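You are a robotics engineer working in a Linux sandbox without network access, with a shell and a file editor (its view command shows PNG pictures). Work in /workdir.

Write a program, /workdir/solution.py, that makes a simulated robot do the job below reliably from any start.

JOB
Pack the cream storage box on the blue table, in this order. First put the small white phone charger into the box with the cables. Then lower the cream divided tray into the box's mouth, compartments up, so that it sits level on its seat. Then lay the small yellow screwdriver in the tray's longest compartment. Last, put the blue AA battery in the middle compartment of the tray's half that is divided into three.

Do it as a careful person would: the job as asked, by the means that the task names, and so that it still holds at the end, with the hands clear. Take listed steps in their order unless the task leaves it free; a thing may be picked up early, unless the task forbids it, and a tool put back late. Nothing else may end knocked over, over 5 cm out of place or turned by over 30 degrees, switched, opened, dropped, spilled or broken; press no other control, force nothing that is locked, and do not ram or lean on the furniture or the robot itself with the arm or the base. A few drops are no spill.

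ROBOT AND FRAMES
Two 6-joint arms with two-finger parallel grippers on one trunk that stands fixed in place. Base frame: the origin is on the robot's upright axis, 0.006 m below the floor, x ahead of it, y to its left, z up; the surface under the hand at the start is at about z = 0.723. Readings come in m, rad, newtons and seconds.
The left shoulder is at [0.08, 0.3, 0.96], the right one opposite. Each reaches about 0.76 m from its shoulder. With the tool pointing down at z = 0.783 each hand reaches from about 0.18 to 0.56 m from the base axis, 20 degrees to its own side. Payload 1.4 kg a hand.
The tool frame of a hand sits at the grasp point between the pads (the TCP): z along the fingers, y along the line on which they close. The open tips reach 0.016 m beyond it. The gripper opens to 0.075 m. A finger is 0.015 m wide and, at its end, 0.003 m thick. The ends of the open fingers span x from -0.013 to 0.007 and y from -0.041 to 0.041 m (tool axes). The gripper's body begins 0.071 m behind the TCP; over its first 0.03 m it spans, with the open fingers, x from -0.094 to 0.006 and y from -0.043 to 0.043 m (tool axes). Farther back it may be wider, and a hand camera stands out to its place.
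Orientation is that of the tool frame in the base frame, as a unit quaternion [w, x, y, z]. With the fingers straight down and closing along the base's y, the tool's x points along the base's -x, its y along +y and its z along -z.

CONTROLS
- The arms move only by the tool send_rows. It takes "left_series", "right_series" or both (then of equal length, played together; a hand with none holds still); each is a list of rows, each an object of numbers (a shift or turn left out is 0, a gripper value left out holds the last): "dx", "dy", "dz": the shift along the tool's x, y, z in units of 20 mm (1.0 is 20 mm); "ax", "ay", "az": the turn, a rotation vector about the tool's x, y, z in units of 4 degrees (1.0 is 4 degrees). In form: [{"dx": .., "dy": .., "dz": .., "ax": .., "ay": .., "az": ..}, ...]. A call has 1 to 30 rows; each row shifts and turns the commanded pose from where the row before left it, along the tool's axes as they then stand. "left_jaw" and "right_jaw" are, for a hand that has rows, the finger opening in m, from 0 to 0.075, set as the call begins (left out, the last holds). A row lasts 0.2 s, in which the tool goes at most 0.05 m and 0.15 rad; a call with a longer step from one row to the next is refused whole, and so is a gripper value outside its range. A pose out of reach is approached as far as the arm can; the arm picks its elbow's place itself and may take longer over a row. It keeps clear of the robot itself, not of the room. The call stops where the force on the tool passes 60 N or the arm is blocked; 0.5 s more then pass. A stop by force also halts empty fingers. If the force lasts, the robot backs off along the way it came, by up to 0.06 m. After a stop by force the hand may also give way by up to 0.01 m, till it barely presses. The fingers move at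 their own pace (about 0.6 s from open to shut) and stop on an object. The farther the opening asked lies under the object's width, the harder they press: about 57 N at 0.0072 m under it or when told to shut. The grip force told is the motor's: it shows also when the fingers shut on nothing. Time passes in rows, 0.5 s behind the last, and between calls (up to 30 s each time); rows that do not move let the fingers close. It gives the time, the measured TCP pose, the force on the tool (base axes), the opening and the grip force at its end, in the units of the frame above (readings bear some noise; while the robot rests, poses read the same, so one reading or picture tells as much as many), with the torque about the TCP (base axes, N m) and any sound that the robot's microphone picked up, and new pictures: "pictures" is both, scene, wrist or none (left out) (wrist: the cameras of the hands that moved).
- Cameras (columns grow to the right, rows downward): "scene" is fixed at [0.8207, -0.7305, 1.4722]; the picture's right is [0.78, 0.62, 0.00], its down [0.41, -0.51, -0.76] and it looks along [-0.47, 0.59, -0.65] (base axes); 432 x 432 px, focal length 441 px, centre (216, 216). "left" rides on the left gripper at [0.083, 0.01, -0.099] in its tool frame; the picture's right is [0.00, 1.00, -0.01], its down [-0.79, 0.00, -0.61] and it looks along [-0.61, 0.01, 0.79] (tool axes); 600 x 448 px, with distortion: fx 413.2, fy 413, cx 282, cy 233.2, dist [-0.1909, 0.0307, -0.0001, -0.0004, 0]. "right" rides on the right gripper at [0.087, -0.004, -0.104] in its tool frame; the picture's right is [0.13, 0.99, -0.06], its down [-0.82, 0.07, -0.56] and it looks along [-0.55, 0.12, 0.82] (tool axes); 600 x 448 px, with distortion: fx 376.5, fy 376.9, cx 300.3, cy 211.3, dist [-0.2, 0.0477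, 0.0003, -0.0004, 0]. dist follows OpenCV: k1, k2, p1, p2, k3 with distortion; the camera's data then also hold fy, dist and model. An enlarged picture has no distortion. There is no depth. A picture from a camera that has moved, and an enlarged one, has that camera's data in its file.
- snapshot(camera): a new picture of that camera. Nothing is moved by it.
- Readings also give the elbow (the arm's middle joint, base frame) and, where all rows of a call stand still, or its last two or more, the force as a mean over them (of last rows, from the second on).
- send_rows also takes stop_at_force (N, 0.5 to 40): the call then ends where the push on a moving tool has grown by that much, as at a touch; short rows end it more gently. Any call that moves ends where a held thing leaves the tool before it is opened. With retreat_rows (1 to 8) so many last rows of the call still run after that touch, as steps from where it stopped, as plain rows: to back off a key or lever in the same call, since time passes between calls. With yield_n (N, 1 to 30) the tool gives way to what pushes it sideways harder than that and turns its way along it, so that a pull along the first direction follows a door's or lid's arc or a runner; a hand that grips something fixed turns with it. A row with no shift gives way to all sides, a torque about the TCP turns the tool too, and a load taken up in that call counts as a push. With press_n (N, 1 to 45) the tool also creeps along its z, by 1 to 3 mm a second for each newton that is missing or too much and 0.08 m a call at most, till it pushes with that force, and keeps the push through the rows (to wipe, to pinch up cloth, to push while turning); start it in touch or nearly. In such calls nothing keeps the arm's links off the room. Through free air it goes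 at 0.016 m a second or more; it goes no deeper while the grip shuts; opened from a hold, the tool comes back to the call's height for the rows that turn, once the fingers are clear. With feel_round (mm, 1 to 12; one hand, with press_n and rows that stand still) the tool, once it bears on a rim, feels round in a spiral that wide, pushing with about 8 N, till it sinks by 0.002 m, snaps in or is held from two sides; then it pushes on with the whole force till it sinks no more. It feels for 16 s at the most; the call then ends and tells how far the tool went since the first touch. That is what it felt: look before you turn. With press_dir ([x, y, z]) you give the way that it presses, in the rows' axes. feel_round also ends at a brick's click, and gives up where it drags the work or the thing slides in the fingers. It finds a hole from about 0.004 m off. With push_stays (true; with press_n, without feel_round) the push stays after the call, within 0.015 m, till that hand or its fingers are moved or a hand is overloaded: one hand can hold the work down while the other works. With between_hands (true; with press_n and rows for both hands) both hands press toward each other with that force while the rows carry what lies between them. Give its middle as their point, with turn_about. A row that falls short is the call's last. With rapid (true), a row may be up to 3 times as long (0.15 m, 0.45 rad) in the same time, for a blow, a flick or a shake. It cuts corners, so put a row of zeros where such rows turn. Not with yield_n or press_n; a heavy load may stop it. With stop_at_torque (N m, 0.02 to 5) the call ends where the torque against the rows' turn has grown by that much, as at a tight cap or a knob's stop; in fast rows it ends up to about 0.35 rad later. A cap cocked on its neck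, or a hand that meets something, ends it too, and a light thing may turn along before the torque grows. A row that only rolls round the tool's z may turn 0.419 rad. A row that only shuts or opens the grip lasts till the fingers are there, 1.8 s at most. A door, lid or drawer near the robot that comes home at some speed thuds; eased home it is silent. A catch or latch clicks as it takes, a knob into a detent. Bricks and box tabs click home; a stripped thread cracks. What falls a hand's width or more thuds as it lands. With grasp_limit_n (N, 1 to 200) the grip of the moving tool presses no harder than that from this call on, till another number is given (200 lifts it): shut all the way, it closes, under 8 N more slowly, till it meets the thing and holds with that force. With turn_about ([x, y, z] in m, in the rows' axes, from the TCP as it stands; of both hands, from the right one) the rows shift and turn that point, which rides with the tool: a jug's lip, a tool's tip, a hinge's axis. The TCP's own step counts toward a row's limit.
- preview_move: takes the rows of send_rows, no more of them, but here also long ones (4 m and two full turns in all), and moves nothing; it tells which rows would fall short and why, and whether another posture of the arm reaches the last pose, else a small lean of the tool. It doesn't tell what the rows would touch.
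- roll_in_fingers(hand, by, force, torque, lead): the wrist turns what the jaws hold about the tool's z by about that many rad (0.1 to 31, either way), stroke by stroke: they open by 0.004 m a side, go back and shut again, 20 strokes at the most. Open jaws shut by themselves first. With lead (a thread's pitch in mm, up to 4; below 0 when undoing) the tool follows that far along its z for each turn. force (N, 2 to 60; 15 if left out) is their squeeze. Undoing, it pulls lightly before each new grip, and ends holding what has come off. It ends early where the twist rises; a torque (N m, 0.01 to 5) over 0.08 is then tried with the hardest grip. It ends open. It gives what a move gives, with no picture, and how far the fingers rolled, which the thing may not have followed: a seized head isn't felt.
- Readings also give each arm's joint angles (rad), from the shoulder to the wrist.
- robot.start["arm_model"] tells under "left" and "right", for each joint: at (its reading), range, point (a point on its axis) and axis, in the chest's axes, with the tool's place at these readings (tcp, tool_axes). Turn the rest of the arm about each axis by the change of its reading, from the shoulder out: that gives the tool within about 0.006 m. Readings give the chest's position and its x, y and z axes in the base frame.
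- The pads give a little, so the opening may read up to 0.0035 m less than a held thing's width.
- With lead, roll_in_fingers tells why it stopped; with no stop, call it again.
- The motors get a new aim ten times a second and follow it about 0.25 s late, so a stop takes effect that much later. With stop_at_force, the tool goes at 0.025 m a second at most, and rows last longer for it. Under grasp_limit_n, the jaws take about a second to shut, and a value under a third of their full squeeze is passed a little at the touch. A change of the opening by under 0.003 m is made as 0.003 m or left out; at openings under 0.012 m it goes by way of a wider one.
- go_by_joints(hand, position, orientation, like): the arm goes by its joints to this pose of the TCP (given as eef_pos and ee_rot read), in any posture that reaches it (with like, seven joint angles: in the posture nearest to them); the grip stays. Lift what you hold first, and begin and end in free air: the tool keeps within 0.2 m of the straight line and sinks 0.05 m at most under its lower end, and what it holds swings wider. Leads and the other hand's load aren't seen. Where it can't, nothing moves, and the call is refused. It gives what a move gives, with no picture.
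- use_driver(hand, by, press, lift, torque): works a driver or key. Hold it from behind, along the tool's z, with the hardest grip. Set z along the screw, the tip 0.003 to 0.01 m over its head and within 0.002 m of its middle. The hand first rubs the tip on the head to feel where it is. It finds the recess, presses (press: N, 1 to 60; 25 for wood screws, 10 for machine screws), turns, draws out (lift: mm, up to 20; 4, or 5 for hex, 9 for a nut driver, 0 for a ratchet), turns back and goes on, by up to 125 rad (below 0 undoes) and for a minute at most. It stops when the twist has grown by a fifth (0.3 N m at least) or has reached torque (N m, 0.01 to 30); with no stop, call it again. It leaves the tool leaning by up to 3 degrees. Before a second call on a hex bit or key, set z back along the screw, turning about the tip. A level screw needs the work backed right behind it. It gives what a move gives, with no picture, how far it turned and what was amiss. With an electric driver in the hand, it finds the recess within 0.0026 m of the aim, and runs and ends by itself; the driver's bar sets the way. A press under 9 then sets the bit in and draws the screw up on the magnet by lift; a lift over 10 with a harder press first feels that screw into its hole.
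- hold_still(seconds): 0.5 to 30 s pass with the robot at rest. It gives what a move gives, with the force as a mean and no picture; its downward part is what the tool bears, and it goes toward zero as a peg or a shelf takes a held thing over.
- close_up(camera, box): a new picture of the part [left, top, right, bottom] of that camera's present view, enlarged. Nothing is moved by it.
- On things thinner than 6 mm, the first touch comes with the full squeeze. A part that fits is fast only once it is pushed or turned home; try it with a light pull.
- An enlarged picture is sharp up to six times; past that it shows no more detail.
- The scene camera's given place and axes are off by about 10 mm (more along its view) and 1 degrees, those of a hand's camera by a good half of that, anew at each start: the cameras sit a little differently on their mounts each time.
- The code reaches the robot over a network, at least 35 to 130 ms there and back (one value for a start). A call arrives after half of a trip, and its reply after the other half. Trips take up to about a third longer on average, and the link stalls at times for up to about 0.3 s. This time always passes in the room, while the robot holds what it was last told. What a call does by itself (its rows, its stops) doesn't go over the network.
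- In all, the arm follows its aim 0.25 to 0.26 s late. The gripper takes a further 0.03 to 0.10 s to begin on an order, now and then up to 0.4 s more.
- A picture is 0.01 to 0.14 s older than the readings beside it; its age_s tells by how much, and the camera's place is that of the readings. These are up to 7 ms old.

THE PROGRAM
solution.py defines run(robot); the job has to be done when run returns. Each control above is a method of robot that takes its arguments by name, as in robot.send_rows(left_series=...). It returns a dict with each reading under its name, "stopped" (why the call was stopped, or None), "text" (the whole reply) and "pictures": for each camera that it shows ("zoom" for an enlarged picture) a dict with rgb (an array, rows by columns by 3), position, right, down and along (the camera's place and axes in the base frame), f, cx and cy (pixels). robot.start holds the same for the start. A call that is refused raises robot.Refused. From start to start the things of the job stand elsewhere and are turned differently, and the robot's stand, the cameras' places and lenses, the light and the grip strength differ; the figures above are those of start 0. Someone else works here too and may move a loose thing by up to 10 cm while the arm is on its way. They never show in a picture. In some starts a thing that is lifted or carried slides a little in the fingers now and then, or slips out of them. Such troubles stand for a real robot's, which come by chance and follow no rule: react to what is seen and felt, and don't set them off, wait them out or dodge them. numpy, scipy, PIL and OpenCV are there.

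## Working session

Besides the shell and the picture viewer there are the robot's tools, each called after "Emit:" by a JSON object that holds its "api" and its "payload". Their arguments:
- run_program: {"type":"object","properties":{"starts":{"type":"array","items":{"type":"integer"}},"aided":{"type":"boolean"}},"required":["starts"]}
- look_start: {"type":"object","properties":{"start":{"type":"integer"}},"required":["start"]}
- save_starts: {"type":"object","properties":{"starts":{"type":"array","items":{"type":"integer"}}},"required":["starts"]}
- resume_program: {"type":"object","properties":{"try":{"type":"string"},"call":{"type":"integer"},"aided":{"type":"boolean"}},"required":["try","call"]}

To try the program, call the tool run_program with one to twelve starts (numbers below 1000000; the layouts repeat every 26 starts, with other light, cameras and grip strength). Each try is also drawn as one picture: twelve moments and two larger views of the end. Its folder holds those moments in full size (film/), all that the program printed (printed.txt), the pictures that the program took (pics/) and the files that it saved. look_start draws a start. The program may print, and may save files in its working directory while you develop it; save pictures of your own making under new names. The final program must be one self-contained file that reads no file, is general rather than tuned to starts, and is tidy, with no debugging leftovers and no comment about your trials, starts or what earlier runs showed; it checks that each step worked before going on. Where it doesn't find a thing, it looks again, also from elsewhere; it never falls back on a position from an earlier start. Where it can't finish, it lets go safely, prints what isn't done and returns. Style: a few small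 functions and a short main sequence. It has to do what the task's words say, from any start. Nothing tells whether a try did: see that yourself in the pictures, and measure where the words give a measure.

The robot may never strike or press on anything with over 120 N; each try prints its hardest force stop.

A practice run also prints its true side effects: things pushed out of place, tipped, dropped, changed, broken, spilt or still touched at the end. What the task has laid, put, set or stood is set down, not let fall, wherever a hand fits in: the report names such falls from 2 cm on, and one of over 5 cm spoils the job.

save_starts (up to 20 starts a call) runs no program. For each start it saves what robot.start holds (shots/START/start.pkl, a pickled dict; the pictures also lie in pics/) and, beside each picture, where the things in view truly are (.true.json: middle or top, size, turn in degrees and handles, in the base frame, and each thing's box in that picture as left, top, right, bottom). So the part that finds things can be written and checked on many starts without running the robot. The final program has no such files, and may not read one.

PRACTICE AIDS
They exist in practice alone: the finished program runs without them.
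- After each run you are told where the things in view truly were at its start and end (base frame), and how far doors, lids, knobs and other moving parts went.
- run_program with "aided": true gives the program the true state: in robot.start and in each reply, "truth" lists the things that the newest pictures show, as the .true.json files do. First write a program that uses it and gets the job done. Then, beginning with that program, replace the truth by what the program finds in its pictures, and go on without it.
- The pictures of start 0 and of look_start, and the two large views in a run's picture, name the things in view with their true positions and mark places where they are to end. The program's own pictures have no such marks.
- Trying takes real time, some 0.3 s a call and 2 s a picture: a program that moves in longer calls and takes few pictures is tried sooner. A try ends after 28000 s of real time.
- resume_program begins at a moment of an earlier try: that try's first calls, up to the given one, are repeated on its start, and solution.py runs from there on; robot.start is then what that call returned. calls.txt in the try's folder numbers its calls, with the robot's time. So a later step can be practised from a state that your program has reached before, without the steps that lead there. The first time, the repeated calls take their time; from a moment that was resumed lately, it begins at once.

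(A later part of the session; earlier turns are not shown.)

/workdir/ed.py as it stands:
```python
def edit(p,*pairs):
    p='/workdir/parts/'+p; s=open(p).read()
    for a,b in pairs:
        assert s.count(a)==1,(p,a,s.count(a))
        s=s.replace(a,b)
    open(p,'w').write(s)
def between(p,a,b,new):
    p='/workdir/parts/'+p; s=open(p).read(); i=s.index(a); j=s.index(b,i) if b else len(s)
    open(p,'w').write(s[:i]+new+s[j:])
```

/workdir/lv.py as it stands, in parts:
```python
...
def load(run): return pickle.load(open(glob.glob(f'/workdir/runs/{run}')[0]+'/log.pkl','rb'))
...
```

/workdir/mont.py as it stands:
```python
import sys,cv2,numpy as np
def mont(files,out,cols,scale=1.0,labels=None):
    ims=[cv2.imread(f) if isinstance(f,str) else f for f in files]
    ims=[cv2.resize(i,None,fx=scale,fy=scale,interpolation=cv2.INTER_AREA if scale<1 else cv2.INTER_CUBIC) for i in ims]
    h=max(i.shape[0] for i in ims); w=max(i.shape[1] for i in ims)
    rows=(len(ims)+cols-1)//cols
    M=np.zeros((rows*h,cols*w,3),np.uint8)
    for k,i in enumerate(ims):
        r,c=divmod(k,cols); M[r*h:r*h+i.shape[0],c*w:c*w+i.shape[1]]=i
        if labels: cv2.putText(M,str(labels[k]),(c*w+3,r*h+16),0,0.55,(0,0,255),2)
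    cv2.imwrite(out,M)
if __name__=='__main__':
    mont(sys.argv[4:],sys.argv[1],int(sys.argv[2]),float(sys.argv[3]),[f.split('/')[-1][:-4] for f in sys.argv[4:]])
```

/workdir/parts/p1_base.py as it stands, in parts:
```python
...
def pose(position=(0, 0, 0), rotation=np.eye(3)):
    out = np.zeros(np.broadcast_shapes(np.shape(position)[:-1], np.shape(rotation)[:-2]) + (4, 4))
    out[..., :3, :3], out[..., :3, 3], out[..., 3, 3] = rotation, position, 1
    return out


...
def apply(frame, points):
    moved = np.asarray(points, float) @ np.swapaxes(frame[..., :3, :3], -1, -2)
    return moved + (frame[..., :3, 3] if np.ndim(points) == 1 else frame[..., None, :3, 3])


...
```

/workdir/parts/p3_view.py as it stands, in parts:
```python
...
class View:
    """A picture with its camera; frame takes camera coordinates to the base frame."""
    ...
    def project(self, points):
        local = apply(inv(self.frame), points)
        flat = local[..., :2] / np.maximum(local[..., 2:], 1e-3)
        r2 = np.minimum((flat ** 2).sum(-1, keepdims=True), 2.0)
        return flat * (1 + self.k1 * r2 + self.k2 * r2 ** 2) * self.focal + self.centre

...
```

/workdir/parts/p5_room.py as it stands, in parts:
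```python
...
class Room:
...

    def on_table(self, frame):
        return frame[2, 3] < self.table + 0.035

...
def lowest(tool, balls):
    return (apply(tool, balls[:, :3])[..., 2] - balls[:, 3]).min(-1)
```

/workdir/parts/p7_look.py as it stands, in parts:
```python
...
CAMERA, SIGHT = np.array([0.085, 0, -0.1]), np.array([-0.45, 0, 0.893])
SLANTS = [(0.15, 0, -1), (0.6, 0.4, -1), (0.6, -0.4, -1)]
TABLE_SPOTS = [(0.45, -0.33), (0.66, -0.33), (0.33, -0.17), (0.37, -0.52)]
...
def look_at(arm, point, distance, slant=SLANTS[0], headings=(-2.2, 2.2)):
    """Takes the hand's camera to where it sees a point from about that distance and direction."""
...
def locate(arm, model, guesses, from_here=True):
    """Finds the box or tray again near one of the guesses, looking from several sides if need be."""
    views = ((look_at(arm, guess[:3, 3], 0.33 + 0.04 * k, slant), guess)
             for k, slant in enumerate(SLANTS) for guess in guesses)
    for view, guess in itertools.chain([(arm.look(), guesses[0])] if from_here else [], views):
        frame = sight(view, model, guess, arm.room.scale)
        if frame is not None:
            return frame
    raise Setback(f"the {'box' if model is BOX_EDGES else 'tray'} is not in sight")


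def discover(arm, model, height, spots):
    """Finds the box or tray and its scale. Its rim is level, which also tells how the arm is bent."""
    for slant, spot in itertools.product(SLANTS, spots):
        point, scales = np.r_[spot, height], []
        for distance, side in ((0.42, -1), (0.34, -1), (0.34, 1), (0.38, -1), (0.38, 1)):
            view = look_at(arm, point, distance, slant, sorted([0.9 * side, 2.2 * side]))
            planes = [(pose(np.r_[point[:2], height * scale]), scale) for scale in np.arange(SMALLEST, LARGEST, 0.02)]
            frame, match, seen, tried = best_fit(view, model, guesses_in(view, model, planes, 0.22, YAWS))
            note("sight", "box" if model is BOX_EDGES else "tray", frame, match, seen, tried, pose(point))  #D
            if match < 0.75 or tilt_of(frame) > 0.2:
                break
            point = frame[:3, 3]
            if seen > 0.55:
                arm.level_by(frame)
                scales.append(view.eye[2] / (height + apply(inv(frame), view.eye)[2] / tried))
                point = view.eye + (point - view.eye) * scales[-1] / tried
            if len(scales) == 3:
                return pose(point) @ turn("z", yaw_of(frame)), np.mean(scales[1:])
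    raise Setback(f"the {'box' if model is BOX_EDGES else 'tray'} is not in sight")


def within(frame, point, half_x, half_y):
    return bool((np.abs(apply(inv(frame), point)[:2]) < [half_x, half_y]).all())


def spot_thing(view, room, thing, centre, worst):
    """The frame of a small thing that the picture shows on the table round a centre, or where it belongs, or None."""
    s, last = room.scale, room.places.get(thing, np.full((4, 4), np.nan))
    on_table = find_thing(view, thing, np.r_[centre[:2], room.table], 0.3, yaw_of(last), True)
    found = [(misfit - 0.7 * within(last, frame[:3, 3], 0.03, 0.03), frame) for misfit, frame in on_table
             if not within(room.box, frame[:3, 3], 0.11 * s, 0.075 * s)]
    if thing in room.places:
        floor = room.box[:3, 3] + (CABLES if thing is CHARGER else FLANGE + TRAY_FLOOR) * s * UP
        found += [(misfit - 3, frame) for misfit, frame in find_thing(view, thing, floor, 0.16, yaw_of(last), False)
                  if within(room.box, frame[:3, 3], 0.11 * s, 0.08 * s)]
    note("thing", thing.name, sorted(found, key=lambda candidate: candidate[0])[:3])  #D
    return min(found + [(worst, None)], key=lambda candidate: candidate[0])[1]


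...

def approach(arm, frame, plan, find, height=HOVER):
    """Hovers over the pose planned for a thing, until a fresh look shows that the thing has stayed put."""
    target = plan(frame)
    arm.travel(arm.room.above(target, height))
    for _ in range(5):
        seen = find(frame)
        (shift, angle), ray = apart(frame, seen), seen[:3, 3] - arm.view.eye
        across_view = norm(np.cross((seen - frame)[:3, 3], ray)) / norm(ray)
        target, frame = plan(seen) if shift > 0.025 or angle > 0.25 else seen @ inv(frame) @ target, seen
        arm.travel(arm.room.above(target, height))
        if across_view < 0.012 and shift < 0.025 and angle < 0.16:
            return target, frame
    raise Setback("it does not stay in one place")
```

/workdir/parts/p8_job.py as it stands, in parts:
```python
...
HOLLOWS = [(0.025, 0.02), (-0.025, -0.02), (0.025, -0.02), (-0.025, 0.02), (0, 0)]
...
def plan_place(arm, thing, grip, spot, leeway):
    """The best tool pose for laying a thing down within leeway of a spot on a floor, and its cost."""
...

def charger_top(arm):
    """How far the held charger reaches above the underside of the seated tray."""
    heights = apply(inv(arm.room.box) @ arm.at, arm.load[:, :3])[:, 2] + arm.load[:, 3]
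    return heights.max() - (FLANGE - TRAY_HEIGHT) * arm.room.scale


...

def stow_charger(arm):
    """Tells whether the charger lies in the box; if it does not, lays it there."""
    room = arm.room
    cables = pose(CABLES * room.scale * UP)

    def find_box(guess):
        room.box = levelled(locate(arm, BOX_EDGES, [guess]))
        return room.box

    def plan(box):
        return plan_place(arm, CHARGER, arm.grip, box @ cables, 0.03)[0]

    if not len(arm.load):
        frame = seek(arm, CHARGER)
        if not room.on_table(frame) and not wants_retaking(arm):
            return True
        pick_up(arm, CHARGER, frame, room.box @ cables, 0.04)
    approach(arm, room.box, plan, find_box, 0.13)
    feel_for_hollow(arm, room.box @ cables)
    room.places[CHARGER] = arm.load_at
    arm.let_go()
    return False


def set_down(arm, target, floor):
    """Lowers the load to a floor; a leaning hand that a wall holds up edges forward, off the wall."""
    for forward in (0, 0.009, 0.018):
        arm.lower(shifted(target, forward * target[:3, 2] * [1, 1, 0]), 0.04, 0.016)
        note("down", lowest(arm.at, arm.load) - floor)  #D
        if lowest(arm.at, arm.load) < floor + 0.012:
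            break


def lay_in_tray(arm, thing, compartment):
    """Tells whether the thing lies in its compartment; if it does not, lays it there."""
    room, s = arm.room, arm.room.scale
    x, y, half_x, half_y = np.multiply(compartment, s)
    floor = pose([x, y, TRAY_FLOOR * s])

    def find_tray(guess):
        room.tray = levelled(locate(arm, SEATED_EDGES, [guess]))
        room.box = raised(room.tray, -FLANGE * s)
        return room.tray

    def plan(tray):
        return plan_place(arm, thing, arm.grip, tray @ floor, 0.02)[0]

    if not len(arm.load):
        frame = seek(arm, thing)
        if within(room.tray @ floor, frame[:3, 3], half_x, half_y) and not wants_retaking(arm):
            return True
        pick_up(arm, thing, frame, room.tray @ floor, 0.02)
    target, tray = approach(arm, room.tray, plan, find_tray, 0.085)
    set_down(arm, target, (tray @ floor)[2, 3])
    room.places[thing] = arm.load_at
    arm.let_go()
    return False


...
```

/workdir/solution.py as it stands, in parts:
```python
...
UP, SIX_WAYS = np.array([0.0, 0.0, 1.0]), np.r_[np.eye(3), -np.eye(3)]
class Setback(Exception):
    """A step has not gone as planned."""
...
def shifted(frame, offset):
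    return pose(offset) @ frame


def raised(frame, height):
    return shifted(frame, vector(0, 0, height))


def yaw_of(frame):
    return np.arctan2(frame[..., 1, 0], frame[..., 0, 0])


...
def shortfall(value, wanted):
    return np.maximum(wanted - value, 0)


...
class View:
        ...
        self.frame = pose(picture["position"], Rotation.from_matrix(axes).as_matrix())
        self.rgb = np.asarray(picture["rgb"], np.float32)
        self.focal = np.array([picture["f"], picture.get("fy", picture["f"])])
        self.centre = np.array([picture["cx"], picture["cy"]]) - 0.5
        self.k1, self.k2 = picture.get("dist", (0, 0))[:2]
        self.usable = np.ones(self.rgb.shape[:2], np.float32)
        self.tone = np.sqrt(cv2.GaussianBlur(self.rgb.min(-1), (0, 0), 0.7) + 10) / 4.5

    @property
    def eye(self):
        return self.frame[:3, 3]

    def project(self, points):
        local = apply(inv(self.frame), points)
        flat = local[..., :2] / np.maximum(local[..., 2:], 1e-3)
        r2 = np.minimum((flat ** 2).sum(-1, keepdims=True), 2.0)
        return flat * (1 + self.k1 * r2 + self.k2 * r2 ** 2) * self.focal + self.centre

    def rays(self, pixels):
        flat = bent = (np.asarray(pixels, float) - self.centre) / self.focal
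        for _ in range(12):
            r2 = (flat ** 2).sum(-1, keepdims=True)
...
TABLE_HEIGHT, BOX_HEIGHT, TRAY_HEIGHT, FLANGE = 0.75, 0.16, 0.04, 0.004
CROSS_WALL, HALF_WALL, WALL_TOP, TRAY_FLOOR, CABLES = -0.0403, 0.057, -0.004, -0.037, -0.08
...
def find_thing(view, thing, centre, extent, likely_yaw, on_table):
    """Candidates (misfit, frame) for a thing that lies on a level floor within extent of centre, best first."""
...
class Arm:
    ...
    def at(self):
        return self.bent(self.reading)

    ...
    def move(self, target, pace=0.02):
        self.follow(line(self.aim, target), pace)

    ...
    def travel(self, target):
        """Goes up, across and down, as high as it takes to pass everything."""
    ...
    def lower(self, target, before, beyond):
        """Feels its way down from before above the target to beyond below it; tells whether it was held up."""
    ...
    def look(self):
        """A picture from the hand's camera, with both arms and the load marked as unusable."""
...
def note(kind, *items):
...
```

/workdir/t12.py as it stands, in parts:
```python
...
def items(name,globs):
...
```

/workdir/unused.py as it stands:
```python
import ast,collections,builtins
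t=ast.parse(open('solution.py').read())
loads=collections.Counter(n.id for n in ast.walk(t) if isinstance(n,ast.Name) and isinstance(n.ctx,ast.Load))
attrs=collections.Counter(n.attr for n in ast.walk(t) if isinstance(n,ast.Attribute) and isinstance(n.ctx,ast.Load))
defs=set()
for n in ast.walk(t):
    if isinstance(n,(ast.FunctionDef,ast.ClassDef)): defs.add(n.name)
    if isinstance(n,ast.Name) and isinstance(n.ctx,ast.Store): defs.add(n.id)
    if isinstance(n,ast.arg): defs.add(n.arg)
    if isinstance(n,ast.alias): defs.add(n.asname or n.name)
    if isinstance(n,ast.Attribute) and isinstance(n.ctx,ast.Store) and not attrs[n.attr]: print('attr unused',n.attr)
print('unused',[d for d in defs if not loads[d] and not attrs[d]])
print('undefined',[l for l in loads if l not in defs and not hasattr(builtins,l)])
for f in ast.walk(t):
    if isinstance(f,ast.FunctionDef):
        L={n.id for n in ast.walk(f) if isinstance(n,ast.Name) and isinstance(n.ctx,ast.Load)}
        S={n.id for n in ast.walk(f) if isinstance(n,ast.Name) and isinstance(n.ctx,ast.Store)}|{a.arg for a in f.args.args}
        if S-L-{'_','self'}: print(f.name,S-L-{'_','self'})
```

View /workdir/v/a.png

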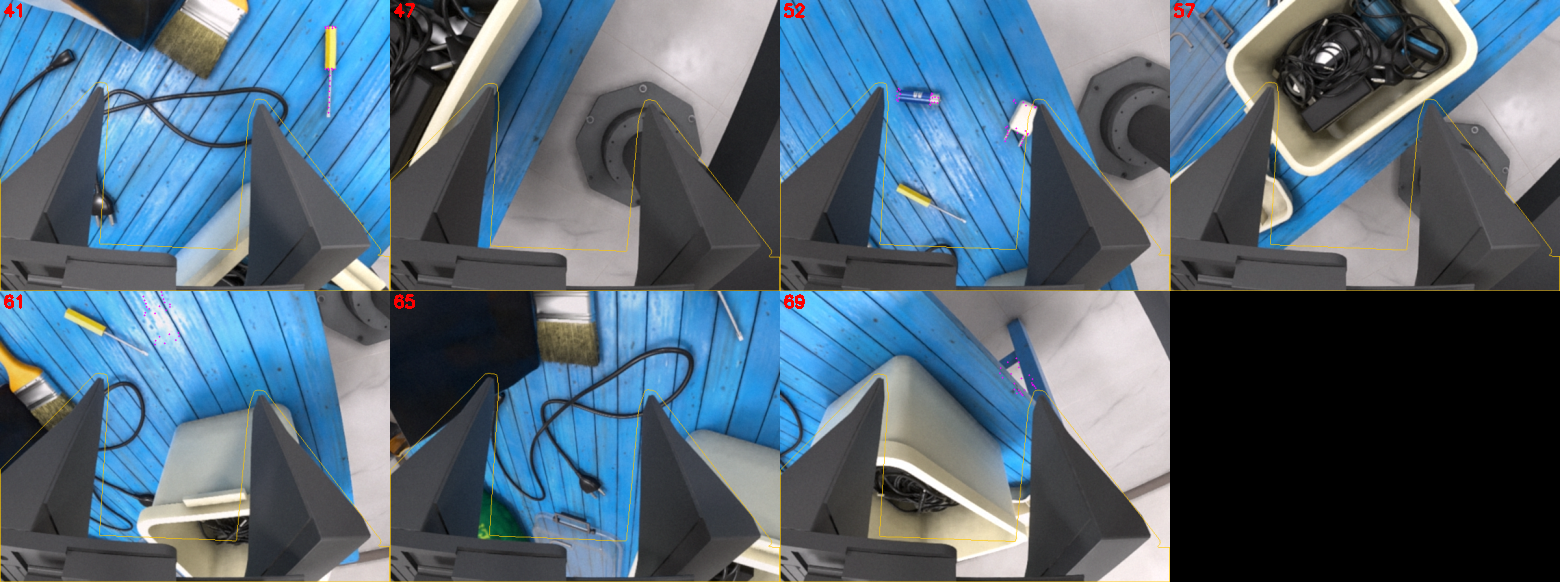

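```bash
cd /workdir; python sm.py '025_start209' '025_start21*'; cat > t25.py <<'E'
from dev import *
o=[]
for f in sorted(glob.glob('shots/*/start.pkl')):
    s=pickle.load(open(f,'rb'))
    for n in ('left','right'):
        v=View(s['pictures'][n]); R=Rotation.from_quat(np.roll(s[n+'_ee_rot'],-1)).as_matrix(); T=pose(s[n+'_eef_pos'],R)
        o.append(np.r_[v.project(v.eye+R@SIGHT),v.project(apply(T,[0,0,.016])),apply(inv(T),v.eye)*1000])
o=np.array(o)
for k in (0,1): print(np.percentile(o[k::2],[0,10,50,90,100],axis=0).round())
E
python t25.py
```

```text
025_start209 s0.943/0.943 c4.3 s0.9 b1.3 c1.0 63Gct0c0 c0.2 z+5 c1.0 (-1,2) <93box q0.78/0.42> probe-1 probe-19 c-0.3 139Gt[9 0 -13 h-0 t15]c2 L94:5/2 L72:8/2 L58:2/0 L54:4/1 L48:3/0 L25:4/1 SEAT1..1 s0.3 215Gst0c1 s0.6 z+1 s1.1 (2,-1) down1 s-2.1 b0.5 269Gbt16c3 b1.0 z-6 (-2,0) **295 the fingers missed it** b1.0 303Gbt12c0 b1.2 z+4 b2.8 (2,-1) down-1 b-1.6 | lag 26@109 F15@270 
025_start210 s1.028/1.028 c0.9 s0.6 44Gct0c1 c0.2 c0.2 z+7 c0.8 (3,2) probe-32 c-1.8 b1.5 114Gt[59 27 -16 h-90 t30]c5 L96:17/1 L67:5/1 L58:1/0 L47:1/0 L18:1/0 SEAT-1..1 s0.1 186Gst38c9 s0.8 s0.3 z-6 (10,0) down18 down15 down12 s-1.3 b0.4 255Gbt12c1 b0.5 b0.5 z+6 b2.5 (0,-2) down-2 b-0.5 | lag 24@240 F14@232 
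025_start211 s0.938/0.938 c1.0 s1.0 b1.1 45Gct0c0 c1.2 z+3 c3.1 (3,1) probe-17 c-0.2 102Gt[-38 24 -13 h-90 t35]c4 <128tray q0.87/0.34> L89:19/1 <133tray q0.89/0.33> L88:8/2 <138tray q0.94/0.27> L56:5/2 <143tray q0.91/0.26> L45:3/1 <148tray q0.96/0.26> L40:4/1 <153tray q0.97/0.26> L39:5/1 <158tray q0.92/0.27> L41:6/1 <163tray q0.92/0.26> L28:5/0 <168tray q0.91/0.26> L23:4/1 SEAT-3..-1 s0.2 187Gst12c1 s-0.0 z+2 s0.9 (-0,0) down6 s-2.0 b0.4 246Gbt0c0 b0.7 z-3 (-2,-2) **269 the fingers missed it** b1.2 277Gbt38c3 b0.4 z+5 (2,-2) <304tray q0.78/0.79> down37 down38 down37 b-1.7 | lag 23@311 F15@124 
025_start212 s0.921/0.921 s1.2 b1.1 c1.1 48Gct38c4 c1.4 z-2 (4,-1) probe-27 c-0.2 110Gt[-5 0 -12 h-0 t10]c0 <138tray q0.78/0.65> L92:13/3 L85:7/1 L61:3/1 L43:2/1 L19:2/0 SEAT1..4 s0.7 180Gst0c0 s0.4 z+3 s1.4 (1,-1) down-2 s-1.8 b0.5 237Gbt12c0 b1.3 z-1 b3.0 (-1,-2) down-0 b-1.5 | lag 21@277 F21@61 
025_start213 s1.055/1.055 c1.2 s0.8 42Gct0c0 c0.5 b2.1 z-1 c2.8 (-5,-3) probe-2 probe-28 c-1.1 119Gt[60 28 -17 h-90 t35]c6 L84:11/0 L76:5/0 L58:1/0 L47:1/0 L18:2/0 SEAT-0..1 s0.1 198Gst17c5 s-0.1 z+2 s0.7 (-3,0) <225tray q0.80/0.58> down-1 s-0.6 b0.5 253Gbt12c1 b0.8 z-1 b2.9 (1,1) down3 b-0.7 | lag 21@211 F15@143 
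025_start214 s0.963/0.963 c1.1 b1.5 41Gct26c2 c5.3 c1.6 s1.1 55Gct0c0 c0.4 z-5 c2.2 (-2,-0) probe-33 c1.7 119Gt[24 0 -14 h180 t35]c3 L100:11/1 L76:2/0 L47:7/2 L52:3/1 L51:3/1 L47:1/0 L17:1/0 SEAT-1..1 s-0.0 200Gst0c0 s-0.0 z-0 s0.7 (-1,-0) <227tray q0.78/0.49> down-0 s-2.1 b0.6 255Gbt0c0 b0.8 z-0 b2.1 (2,0) down-1 b-0.0 | lag 23@105 F14@229 
025_start215 s1.044/1.044 s0.7 b1.2 c1.0 63Gct13c15 c0.2 z+2 c1.5 (-1,1) <93box q0.78/0.39> <98box q1.00/0.24> <107box q1.00/0.27> probe-15 c-1.1 141Gt[-42 -49 -17 h90 t45]c11 L95:12/1 L63:7/1 L56:4/1 L46:2/0 L17:4/1 SEAT-1..0 s-0.1 217Gst12c9 s1.5 z+0 s1.1 (-2,2) <244tray q0.88/0.32> down3 s0.4 b0.4 281Gbt28c37 b1.0 z-1 b3.2 (-5,-0) down29 down27 down24 b-1.8 | lag 25@127 F17@121 
025_start216 s1.053/1.053 s0.7 c4.4 b1.0 c1.1 63Gct0c0 c0.3 z-0 c1.3 (1,-1) probe-37 c2.2 125Gt[-42 -28 -17 h90 t25]c4 L84:15/2 L59:12/3 L58:1/0 L45:1/0 L19:2/0 SEAT-0..1 s0.1 200Gst0c0 s-0.1 z+0 s0.7 (0,-2) <228tray q0.79/0.61> down-1 s-2.0 b0.3 254Gbt14c3 b0.9 z-1 b2.6 (7,3) down1 b-0.0 | lag 21@294 F15@283 
025_start217 s0.951/0.951 c1.2 s1.1 b1.2 42Gct0c0 c1.1 54Gct0c0 c1.1 z+1 c2.9 (-1,1) probe-25 c-1.5 115Gt[-38 -24 -13 h90 t25]c3 L95:12/1 L80:3/1 L62:2/0 L46:1/0 L19:1/0 SEAT-0..2 s0.3 187Gst26c2 s1.3 z+3 s1.0 (-3,2) down-1 s-1.9 b0.5 240Gbt12c0 b1.6 z-1 b3.4 (-2,-1) down-1 b-1.2 | lag 18@279 F14@255 
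025_start218 s1.028/1.028 c1.1 b5.2 43Gct0c1 c0.3 b1.1 z+4 c2.6 (-1,-1) probe-17 c-0.1 107Gt[-41 27 -16 h-90 t25]c3 L90:8/0 L76:3/1 L59:2/0 L47:1/0 L14:3/1 SEAT0..1 s0.9 192Gst0c1 s0.2 z-0 s0.6 (-1,0) down3 s-0.7 b0.2 249Gbt0c0 b0.4 z-0 b1.6 (-2,-0) <276tray q0.77/0.70> down3 b-1.2 | lag 21@166 F14@96 
025_start219 s0.960/0.960 s0.9 b1.3 c1.0 45Gct25c3 c2.1 z+1 (3,1) probe-5 probe-34 c-0.6 122Gt[-39 -24 -14 h90 t45]c6 L105:11/1 L58:10/1 L57:2/0 L47:2/0 L27:6/1 L21:4/0 SEAT0..2 s0.0 197Gst38c3 s1.0 z+1 (-5,-1) down-0 s-0.9 b0.4 252Gbt25c2 b2.2 z-1 b5.0 (0,2) down1 b-1.5 | lag 25@108 F14@177 
[[ 279.   99.  250.  152.   75.    1. -105.]
 [ 298.  124.  278.  179.   77.    2. -104.]
 [ 326.  146.  307.  203.   81.    8. -102.]
 [ 343.  174.  333.  232.   86.   13.  -99.]
 [ 356.  190.  341.  249.   88.   14.  -98.]]
[[ 242.  104.  243.  154.   76.  -15. -105.]
 [ 258.  112.  265.  171.   78.  -13. -105.]
 [ 281.  152.  302.  209.   81.   -8. -102.]
 [ 302.  174.  329.  230.   86.   -2.  -99.]
 [ 323.  184.  346.  243.   88.   -1.  -99.]]
```

```bash
cd /workdir; python lv.py 025_start211 244:345 m | cut -c1-150; python lv.py 025_start211 pics 240:360
```

```text
244 place battery [-0.002 -0.003  0.    -2.856  0.031  0.118] 0.3439
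245 place battery [ 0.001 -0.     0.001  1.144 -0.006  0.007] 0.06147
246 grasp battery [489 -307 725 h84 t0] 0.06152
247 r 30r [487 -311 794 h77 t1] lag [2.3 0.1 5.9] 0.7 o39.7 t237  
248 r 4r [491 -307 790 h84 t1] lag [1.5 0.2 4.9] 0.8 o39.7 t238  
249 r 1r [491 -307 790 h84 t1] lag [1.5 0.3 4.8] 0.8 o39.7 t239  
250 LOOK r [491 -307 790 h84 t1]  battery 0.7[487 -302 716 y80 t0.0]
252 r 2r [488 -302 790 h80 t1] lag [ 1.5 -0.3  4.8] 0.6 o39.7 t241  
253 r 4r [489 -302 756 h80 t0] lag [ 3.4 -0.5  7.5] 1.0 o39.7 t242  
254 r 1r [487 -302 749 h80 t0] lag [ 3.6 -0.1  6.6] 1.0 o39.7 t243  
255 r 1r [486 -302 744 h80 t0] lag [ 3.3 -0.   7.4] 1.0 o39.7 t244  
256 r 1r [487 -302 737 h80 t0] lag [3.4 0.3 7. ] 1.0 o39.7 t244  
257 r 1r [485 -303 730 h80 t1] lag [ 1.3 -0.2  5.5] 0.3 o39.7 t245  
258 r 1r [489 -302 725 h80 t0] lag [ 3.2 -0.2  6.6] 0.8 o39.7 t246  
259 r 1r [488 -302 722 h80 t0] lag [ 4.7 -0.2  9.6] 1.1 o39.7 t247  
260 r 1r [488 -302 722 h80 t0] lag [ 6.4 -0.2 15.2] 1.3 o39.7 t248  
261 r 1r [488 -302 722 h80 t0] lag [ 4.8 -0.4 11.5] 0.9 o39.7 t248  
262 touch 0.7057 0.709
263 r 1r [488 -302 722 h80 t0] lag [ 4.8 -0.4 11.5] 0.9 o39.7 t249  
264 LOOK r [488 -302 722 h80 t0]  battery 8.9[513 -228 713 y174 t0.0]
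266 between -0.001583 -0.001864
267 r 1r [488 -302 722 h80 t0] lag [ 4.9 -0.1 11.5] 1.0 o18.6 t250  
268 r 4r [488 -302 722 h80 t0] lag [ 4.7  0.  11.5] 0.9 o0.0 t252  
269 setback the fingers missed it
270 r 4r [493 -302 722 h80 t1] lag [ 9.5 -0.4 11.7] 1.9 o19.8 t254  
271 r 6r [491 -302 777 h80 t0] lag [-2.5 -0.2 -5.4] 0.7 o19.8 t255  
272 r 7r [458 -276 912 h90 t26] lag [-0.6  0.6 -4.6] 0.8 o74.9 t258  
273 r 1r [458 -277 912 h90 t26] lag [-0.7  0.4 -4.5] 0.8 o74.9 t259  
274 LOOK r [458 -277 912 h90 t26]  battery 1.2[511 -226 713 y80 t0.0]
276 place battery [-0.002 -0.     0.001 -1.56  -0.001 -0.008] 0.06406
277 grasp battery [510 -232 722 h80 t38] 2.608
278 r 13r [509 -248 788 h80 t38] lag [1.7 1.5 6.4] 0.8 o40.0 t263  
279 r 1r [509 -248 788 h80 t38] lag [1.7 1.5 6.4] 0.8 o40.0 t264  
280 LOOK r [509 -248 788 h80 t38]  battery 6.1[512 -214 713 y82 t0.0]
282 r 17r [472 -207 905 h110 t27] lag [-1.2  0.5 -7. ] 0.9 o40.0 t269  
283 r 1r [472 -207 905 h110 t27] lag [-1.2  0.5 -7. ] 0.9 o40.0 t270  
284 LOOK r [472 -207 905 h110 t27]  battery 0.4[510 -227 713 y82 t0.0]
286 r 17r [509 -249 789 h82 t38] lag [3.  0.3 6.8] 1.3 o40.0 t275  
287 r 5r [509 -234 750 h82 t38] lag [ 3.6 -1.5  6.5] 1.3 o40.0 t277  
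288 r 1r [505 -231 741 h82 t38] lag [-0.6  0.1  3.8] 0.2 o40.0 t277  
289 r 1r [510 -232 736 h82 t38] lag [ 1.  -0.1  4.9] 0.3 o40.0 t278  
290 r 1r [510 -232 732 h82 t38] lag [2.7 0.6 6.2] 0.6 o40.0 t279  
291 r 1r [510 -233 727 h82 t38] lag [ 4.1 -0.1  7.5] 0.9 o40.0 t280  
292 r 1r [510 -232 726 h82 t38] lag [ 5.2  0.4 12.9] 1.2 o40.0 t281  
293 r 1r [510 -232 726 h82 t38] lag [ 6.3  1.  18.4] 1.4 o40.0 t281  
294 r 1r [510 -231 727 h82 t38] lag [4.  1.8 9.3] 0.9 o40.0 t282  
295 touch 0.7103 0.7057
296 between 0.001682 -0.001637
297 r 1r [506 -231 726 h82 t38] lag [0.4 1.8 9. ] 0.4 o18.9 t283  
298 r 4r [506 -231 726 h82 t38] lag [-0.1  1.6  8.9] 0.6 o13.1 t285  
299 r 6r [497 -247 777 h82 t38] lag [-6.4  2.  -8.7] 1.5 o13.1 t287  
300 place battery [-0.001 -0.002  0.001 -1.417  0.019  0.019] 0.1152
301 r 29r [466 -25 921 h1 t36] lag [-2.9 -0.7 -7.2] 1.5 o13.1 t293  
302 r 1r [466 -25 921 h1 t36] lag [-2.9 -0.7 -7.3] 1.5 o13.1 t294  
303 LOOK r [466 -25 921 h1 t36]  tray [509 -35 860 y83 t1.4] q0.78 seen0.79 s0.938
305 r 1r [466 -25 923 h2 t36] lag [-1.4 -0.7 -5. ] 1.0 o13.1 t296  
306 r 5r [468 -23 896 h2 t38] lag [-0.4  1.3  7.9] 0.4 o13.1 t298  
307 r 1r [467 -25 889 h2 t37] lag [-0.8  1.4  6.7] 0.8 o13.1 t299  
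308 r 1r [466 -25 882 h2 t37] lag [-1.6  0.9  6.1] 0.6 o13.1 t300  
309 r 1r [469 -23 880 h2 t37] lag [0.1 2.4 9.3] 1.0 o13.1 t300  
310 r 1r [471 -23 879 h2 t38] lag [ 3.7  4.4 14.7] 2.0 o13.1 t301  
311 r 1r [472 -22 878 h2 t39] lag [ 9.   6.7 20. ] 3.6 o13.1 t302  
312 r 1r [472 -22 879 h2 t39] lag [ 3.8  3.2 10.4] 2.2 o13.1 t303  
313 down 0.0368
314 r 2r [473 -24 879 h2 t37] lag [ 4.1  3.9 11.1] 2.3 o13.1 t304  
315 r 1r [474 -23 879 h2 t38] lag [ 5.2  5.2 17. ] 2.8 o13.1 t305  
316 r 1r [473 -23 880 h2 t37] lag [ 4.7  4.3 11.3] 2.6 o13.1 t305  
317 down 0.03752
318 r 1r [475 -24 880 h2 t37] lag [ 1.8  4.7 11.7] 2.1 o13.1 t306  
319 r 1r [480 -23 879 h2 t37] lag [ 4.1  5.5 16.6] 2.3 o13.1 t307  
320 r 1r [480 -22 880 h2 t37] lag [ 6.4  6.  11.3] 2.8 o13.1 t308  
321 down 0.03746
322 r 4r [475 -26 877 h2 t36] lag [2.2 2.6 9. ] 1.5 o24.3 t310  
323 r 6r [473 -27 928 h2 t35] lag [-2.4 -1.2 -9.7] 1.3 o24.3 t311  
324 r 18r [442 -56 1061 h-73 t27] lag [-1.6  1.3 -5.2] 1.0 o74.9 t316  
325 r 1r [442 -56 1061 h-74 t27] lag [-1.4  1.2 -5.3] 1.0 o74.9 t316  
326 LOOK r [442 -56 1061 h-74 t27]  battery -1.7[483 -14 832 y-138 t0.0]
328 l 1r [273 422 1081 h20 t16] lag [3.2 1.5 1. ] 0.6 o74.6 t318  
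329 r 14r [272 -419 1081 h-20 t16] lag [1.9 0.6 1.2] 0.3 o74.9 t322  
```

View /workdir/v/a.png

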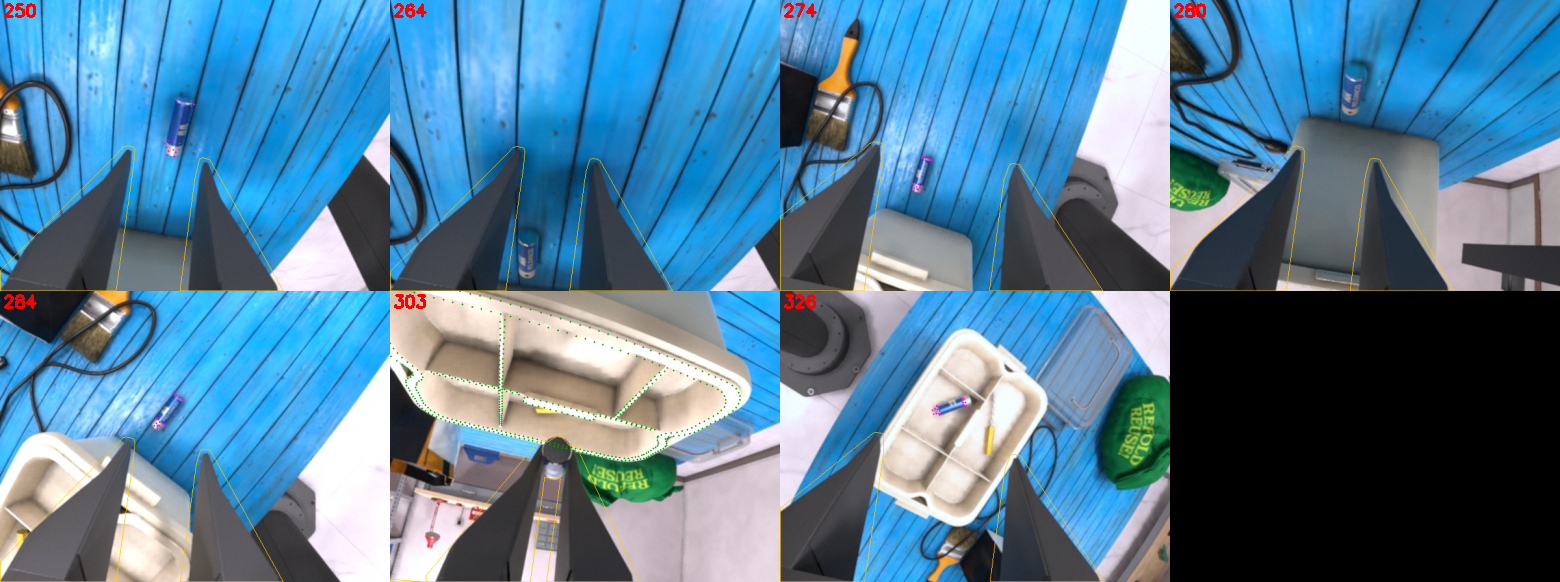

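```bash
cd /workdir; python - <<'E'
from ed import *
between('p8_job.py','def charger_top(arm):','def stow_charger(arm):','''def set_down(arm, targets, lift, beyond, excess):
    """Lowers the load at one target after another until it rests with no excess height, else where it had least."""
    def rest_at(target):
        arm.move(raised(arm.at, shortfall(arm.at[2, 3], target[2, 3] + lift)))
        arm.travel(raised(target, lift))
        touched = arm.lower(target, 0.04, beyond)
        note("probe", target, touched, excess(touched))  #D
        return excess(touched)

    excesses = []
    for target in targets:
        excesses.append(rest_at(target))
        if excesses[-1] < 0:
            return
    rest_at(targets[np.argmin(excesses)])


def feel_for_hollow(arm, cables):
    """Lowers the held charger here and there among the cables, until it rests well under the tray's seat."""
    def excess(touched):
        top = (apply(inv(arm.room.box) @ arm.at, arm.load[:, :3])[:, 2] + arm.load[:, 3]).max()
        return (top - (FLANGE - TRAY_HEIGHT) * arm.room.scale if touched else 0) + 0.012

    plans = [plan_place(arm, CHARGER, arm.grip, cables @ pose([x, y, 0]), 0.03) for x, y in HOLLOWS]
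    least = min(cost for _, cost in plans)
    set_down(arm, [target for target, cost in plans if cost < least + 8], 0.08, 0.035, excess)


''')
between('p8_job.py','def set_down(arm, target, floor):','def lay_in_tray','''def feel_for_floor(arm, target, floor):
    """Lowers the load to a floor, shifting it along the hand's lean or its own length if a wall holds it up."""
    lean, length = target[:3, 2] * [1, 1, 0], (target @ inv(arm.grip))[:3, 0] * [1, 1, 0]
    targets = shifted(target, np.array([0 * lean, 0.018 * lean, 0.013 * length, -0.013 * length]))
    set_down(arm, targets, 0.055, 0.016, lambda _: lowest(arm.at, arm.load) - floor - 0.012)


''')
edit('p8_job.py',("    set_down(arm, target, (tray @ floor)[2, 3])","    feel_for_floor(arm, target, (tray @ floor)[2, 3])"))
edit('p5_room.py',('''    def on_table(self, frame):''','''    @property
    def variation(self):
        """A level offset of up to 1 that changes with each setback, so that no search is like the last."""
        return np.sin(self.setbacks * np.array([1.7, 2.6, 0]))

    def on_table(self, frame):'''))
edit('p7_look.py',
("        point, scales = np.r_[spot, height], []","        point, scales = np.r_[spot, height] + 0.06 * arm.room.variation, []"),
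("""    views = ((look_at(arm, guess[:3, 3], 0.33 + 0.04 * k, slant), guess)
""","""    views = ((look_at(arm, guess[:3, 3], 0.33 + 0.04 * k, slant + 0.15 * k * arm.room.variation), guess)
"""))
between('p7_look.py','def spot_thing','def approach','''def spot_thing(view, room, thing, centre):
    """The misfit and frame of the best match for a small thing, on the table round a centre or where it belongs."""
    s, last = room.scale, room.places.get(thing, np.full((4, 4), np.nan))
    on_table = find_thing(view, thing, np.r_[centre[:2], room.table], 0.3, yaw_of(last), True)
    found = [(misfit - 0.7 * within(last, frame[:3, 3], 0.03, 0.03), frame) for misfit, frame in on_table
             if not within(room.box, frame[:3, 3], 0.11 * s, 0.075 * s)]
    if thing in room.places:
        floor = room.box[:3, 3] + (CABLES if thing is CHARGER else FLANGE + TRAY_FLOOR) * s * UP
        found += [(misfit - 3, frame) for misfit, frame in find_thing(view, thing, floor, 0.16, yaw_of(last), False)
                  if within(room.box, frame[:3, 3], 0.11 * s, 0.08 * s)]
    note("thing", thing.name, sorted(found, key=lambda candidate: candidate[0])[:3])  #D
    return min(found + [(np.inf, last)], key=lambda candidate: candidate[0])


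def seek(arm, thing, from_here=False):
    """Finds a small thing: where it was last, else on this side of the table, in the box, or at a doubtful match."""
    room = arm.room
    spots = [room.places[thing][:3, 3]] if thing in room.places else []
    spots += [np.r_[spot, room.table] for spot in arm.lost_at]
    spots += [np.r_[spot, room.table] + 0.06 * room.variation for spot in TABLE_SPOTS] + [room.box[:3, 3]]
    views = ((look_at(arm, spot, 0.33, slant), spot, worst)
             for slant, worst in ((SLANTS[0], 2.9), (SLANTS[1 + room.setbacks % 2], 3.5)) for spot in spots)
    for view, spot, worst in itertools.chain([(arm.look(), spots[0], 2.9)] if from_here else [], views):
        matches = {each: spot_thing(view, room, each, spot)
                   for each in (CHARGER, SCREWDRIVER, BATTERY) if each is thing or each not in room.places}
        room.places.update({each: frame for each, (misfit, frame) in matches.items() if misfit < worst})
        misfit, frame = matches[thing]
        if misfit < worst:
            return frame
        if misfit < 6 and len(spots) < 11 and norm(spots - frame[:3, 3], axis=1).min() > 0.04:
            spots.append(frame[:3, 3])
    raise Setback(f"the {thing.name} is not in sight")


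''')
E
python build.py; awk 'length>120{print FILENAME": "FNR": "length}' solution.py; python unused.py; python build.py dev; python lv.py 025_start209 262:312 | cut -c1-150
```

```text
1226 lines
unused ['_', '__init__']
undefined ['setback']
is_white {'ground'}
1268 lines
  screwdriver -2.1[504 -50 835 y96 t0.0]
265 LOOK r [577 -362 919 h-120 t30]  battery 0.5[625 -329 721 y92 t0.0]
269 grasp battery [623 -328 735 h100 t16] 2.932
273 LOOK r [622 -330 799 h99 t16]  battery 1.0[614 -326 721 y92 t0.0]
288 touch 0.7083 0.714
290 LOOK r [612 -324 729 h100 t16]  battery 
292 between -0.002348 6.041e-05
295 setback the fingers missed it
300 LOOK r [577 -300 912 h106 t28]  battery 1.0[557 -306 715 y-48 t0.0]
303 grasp battery [556 -304 725 h-48 t12] 0.2655
307 LOOK r [558 -304 794 h-48 t13]  battery 1.2[564 -304 715 y-50 t0.0]
```

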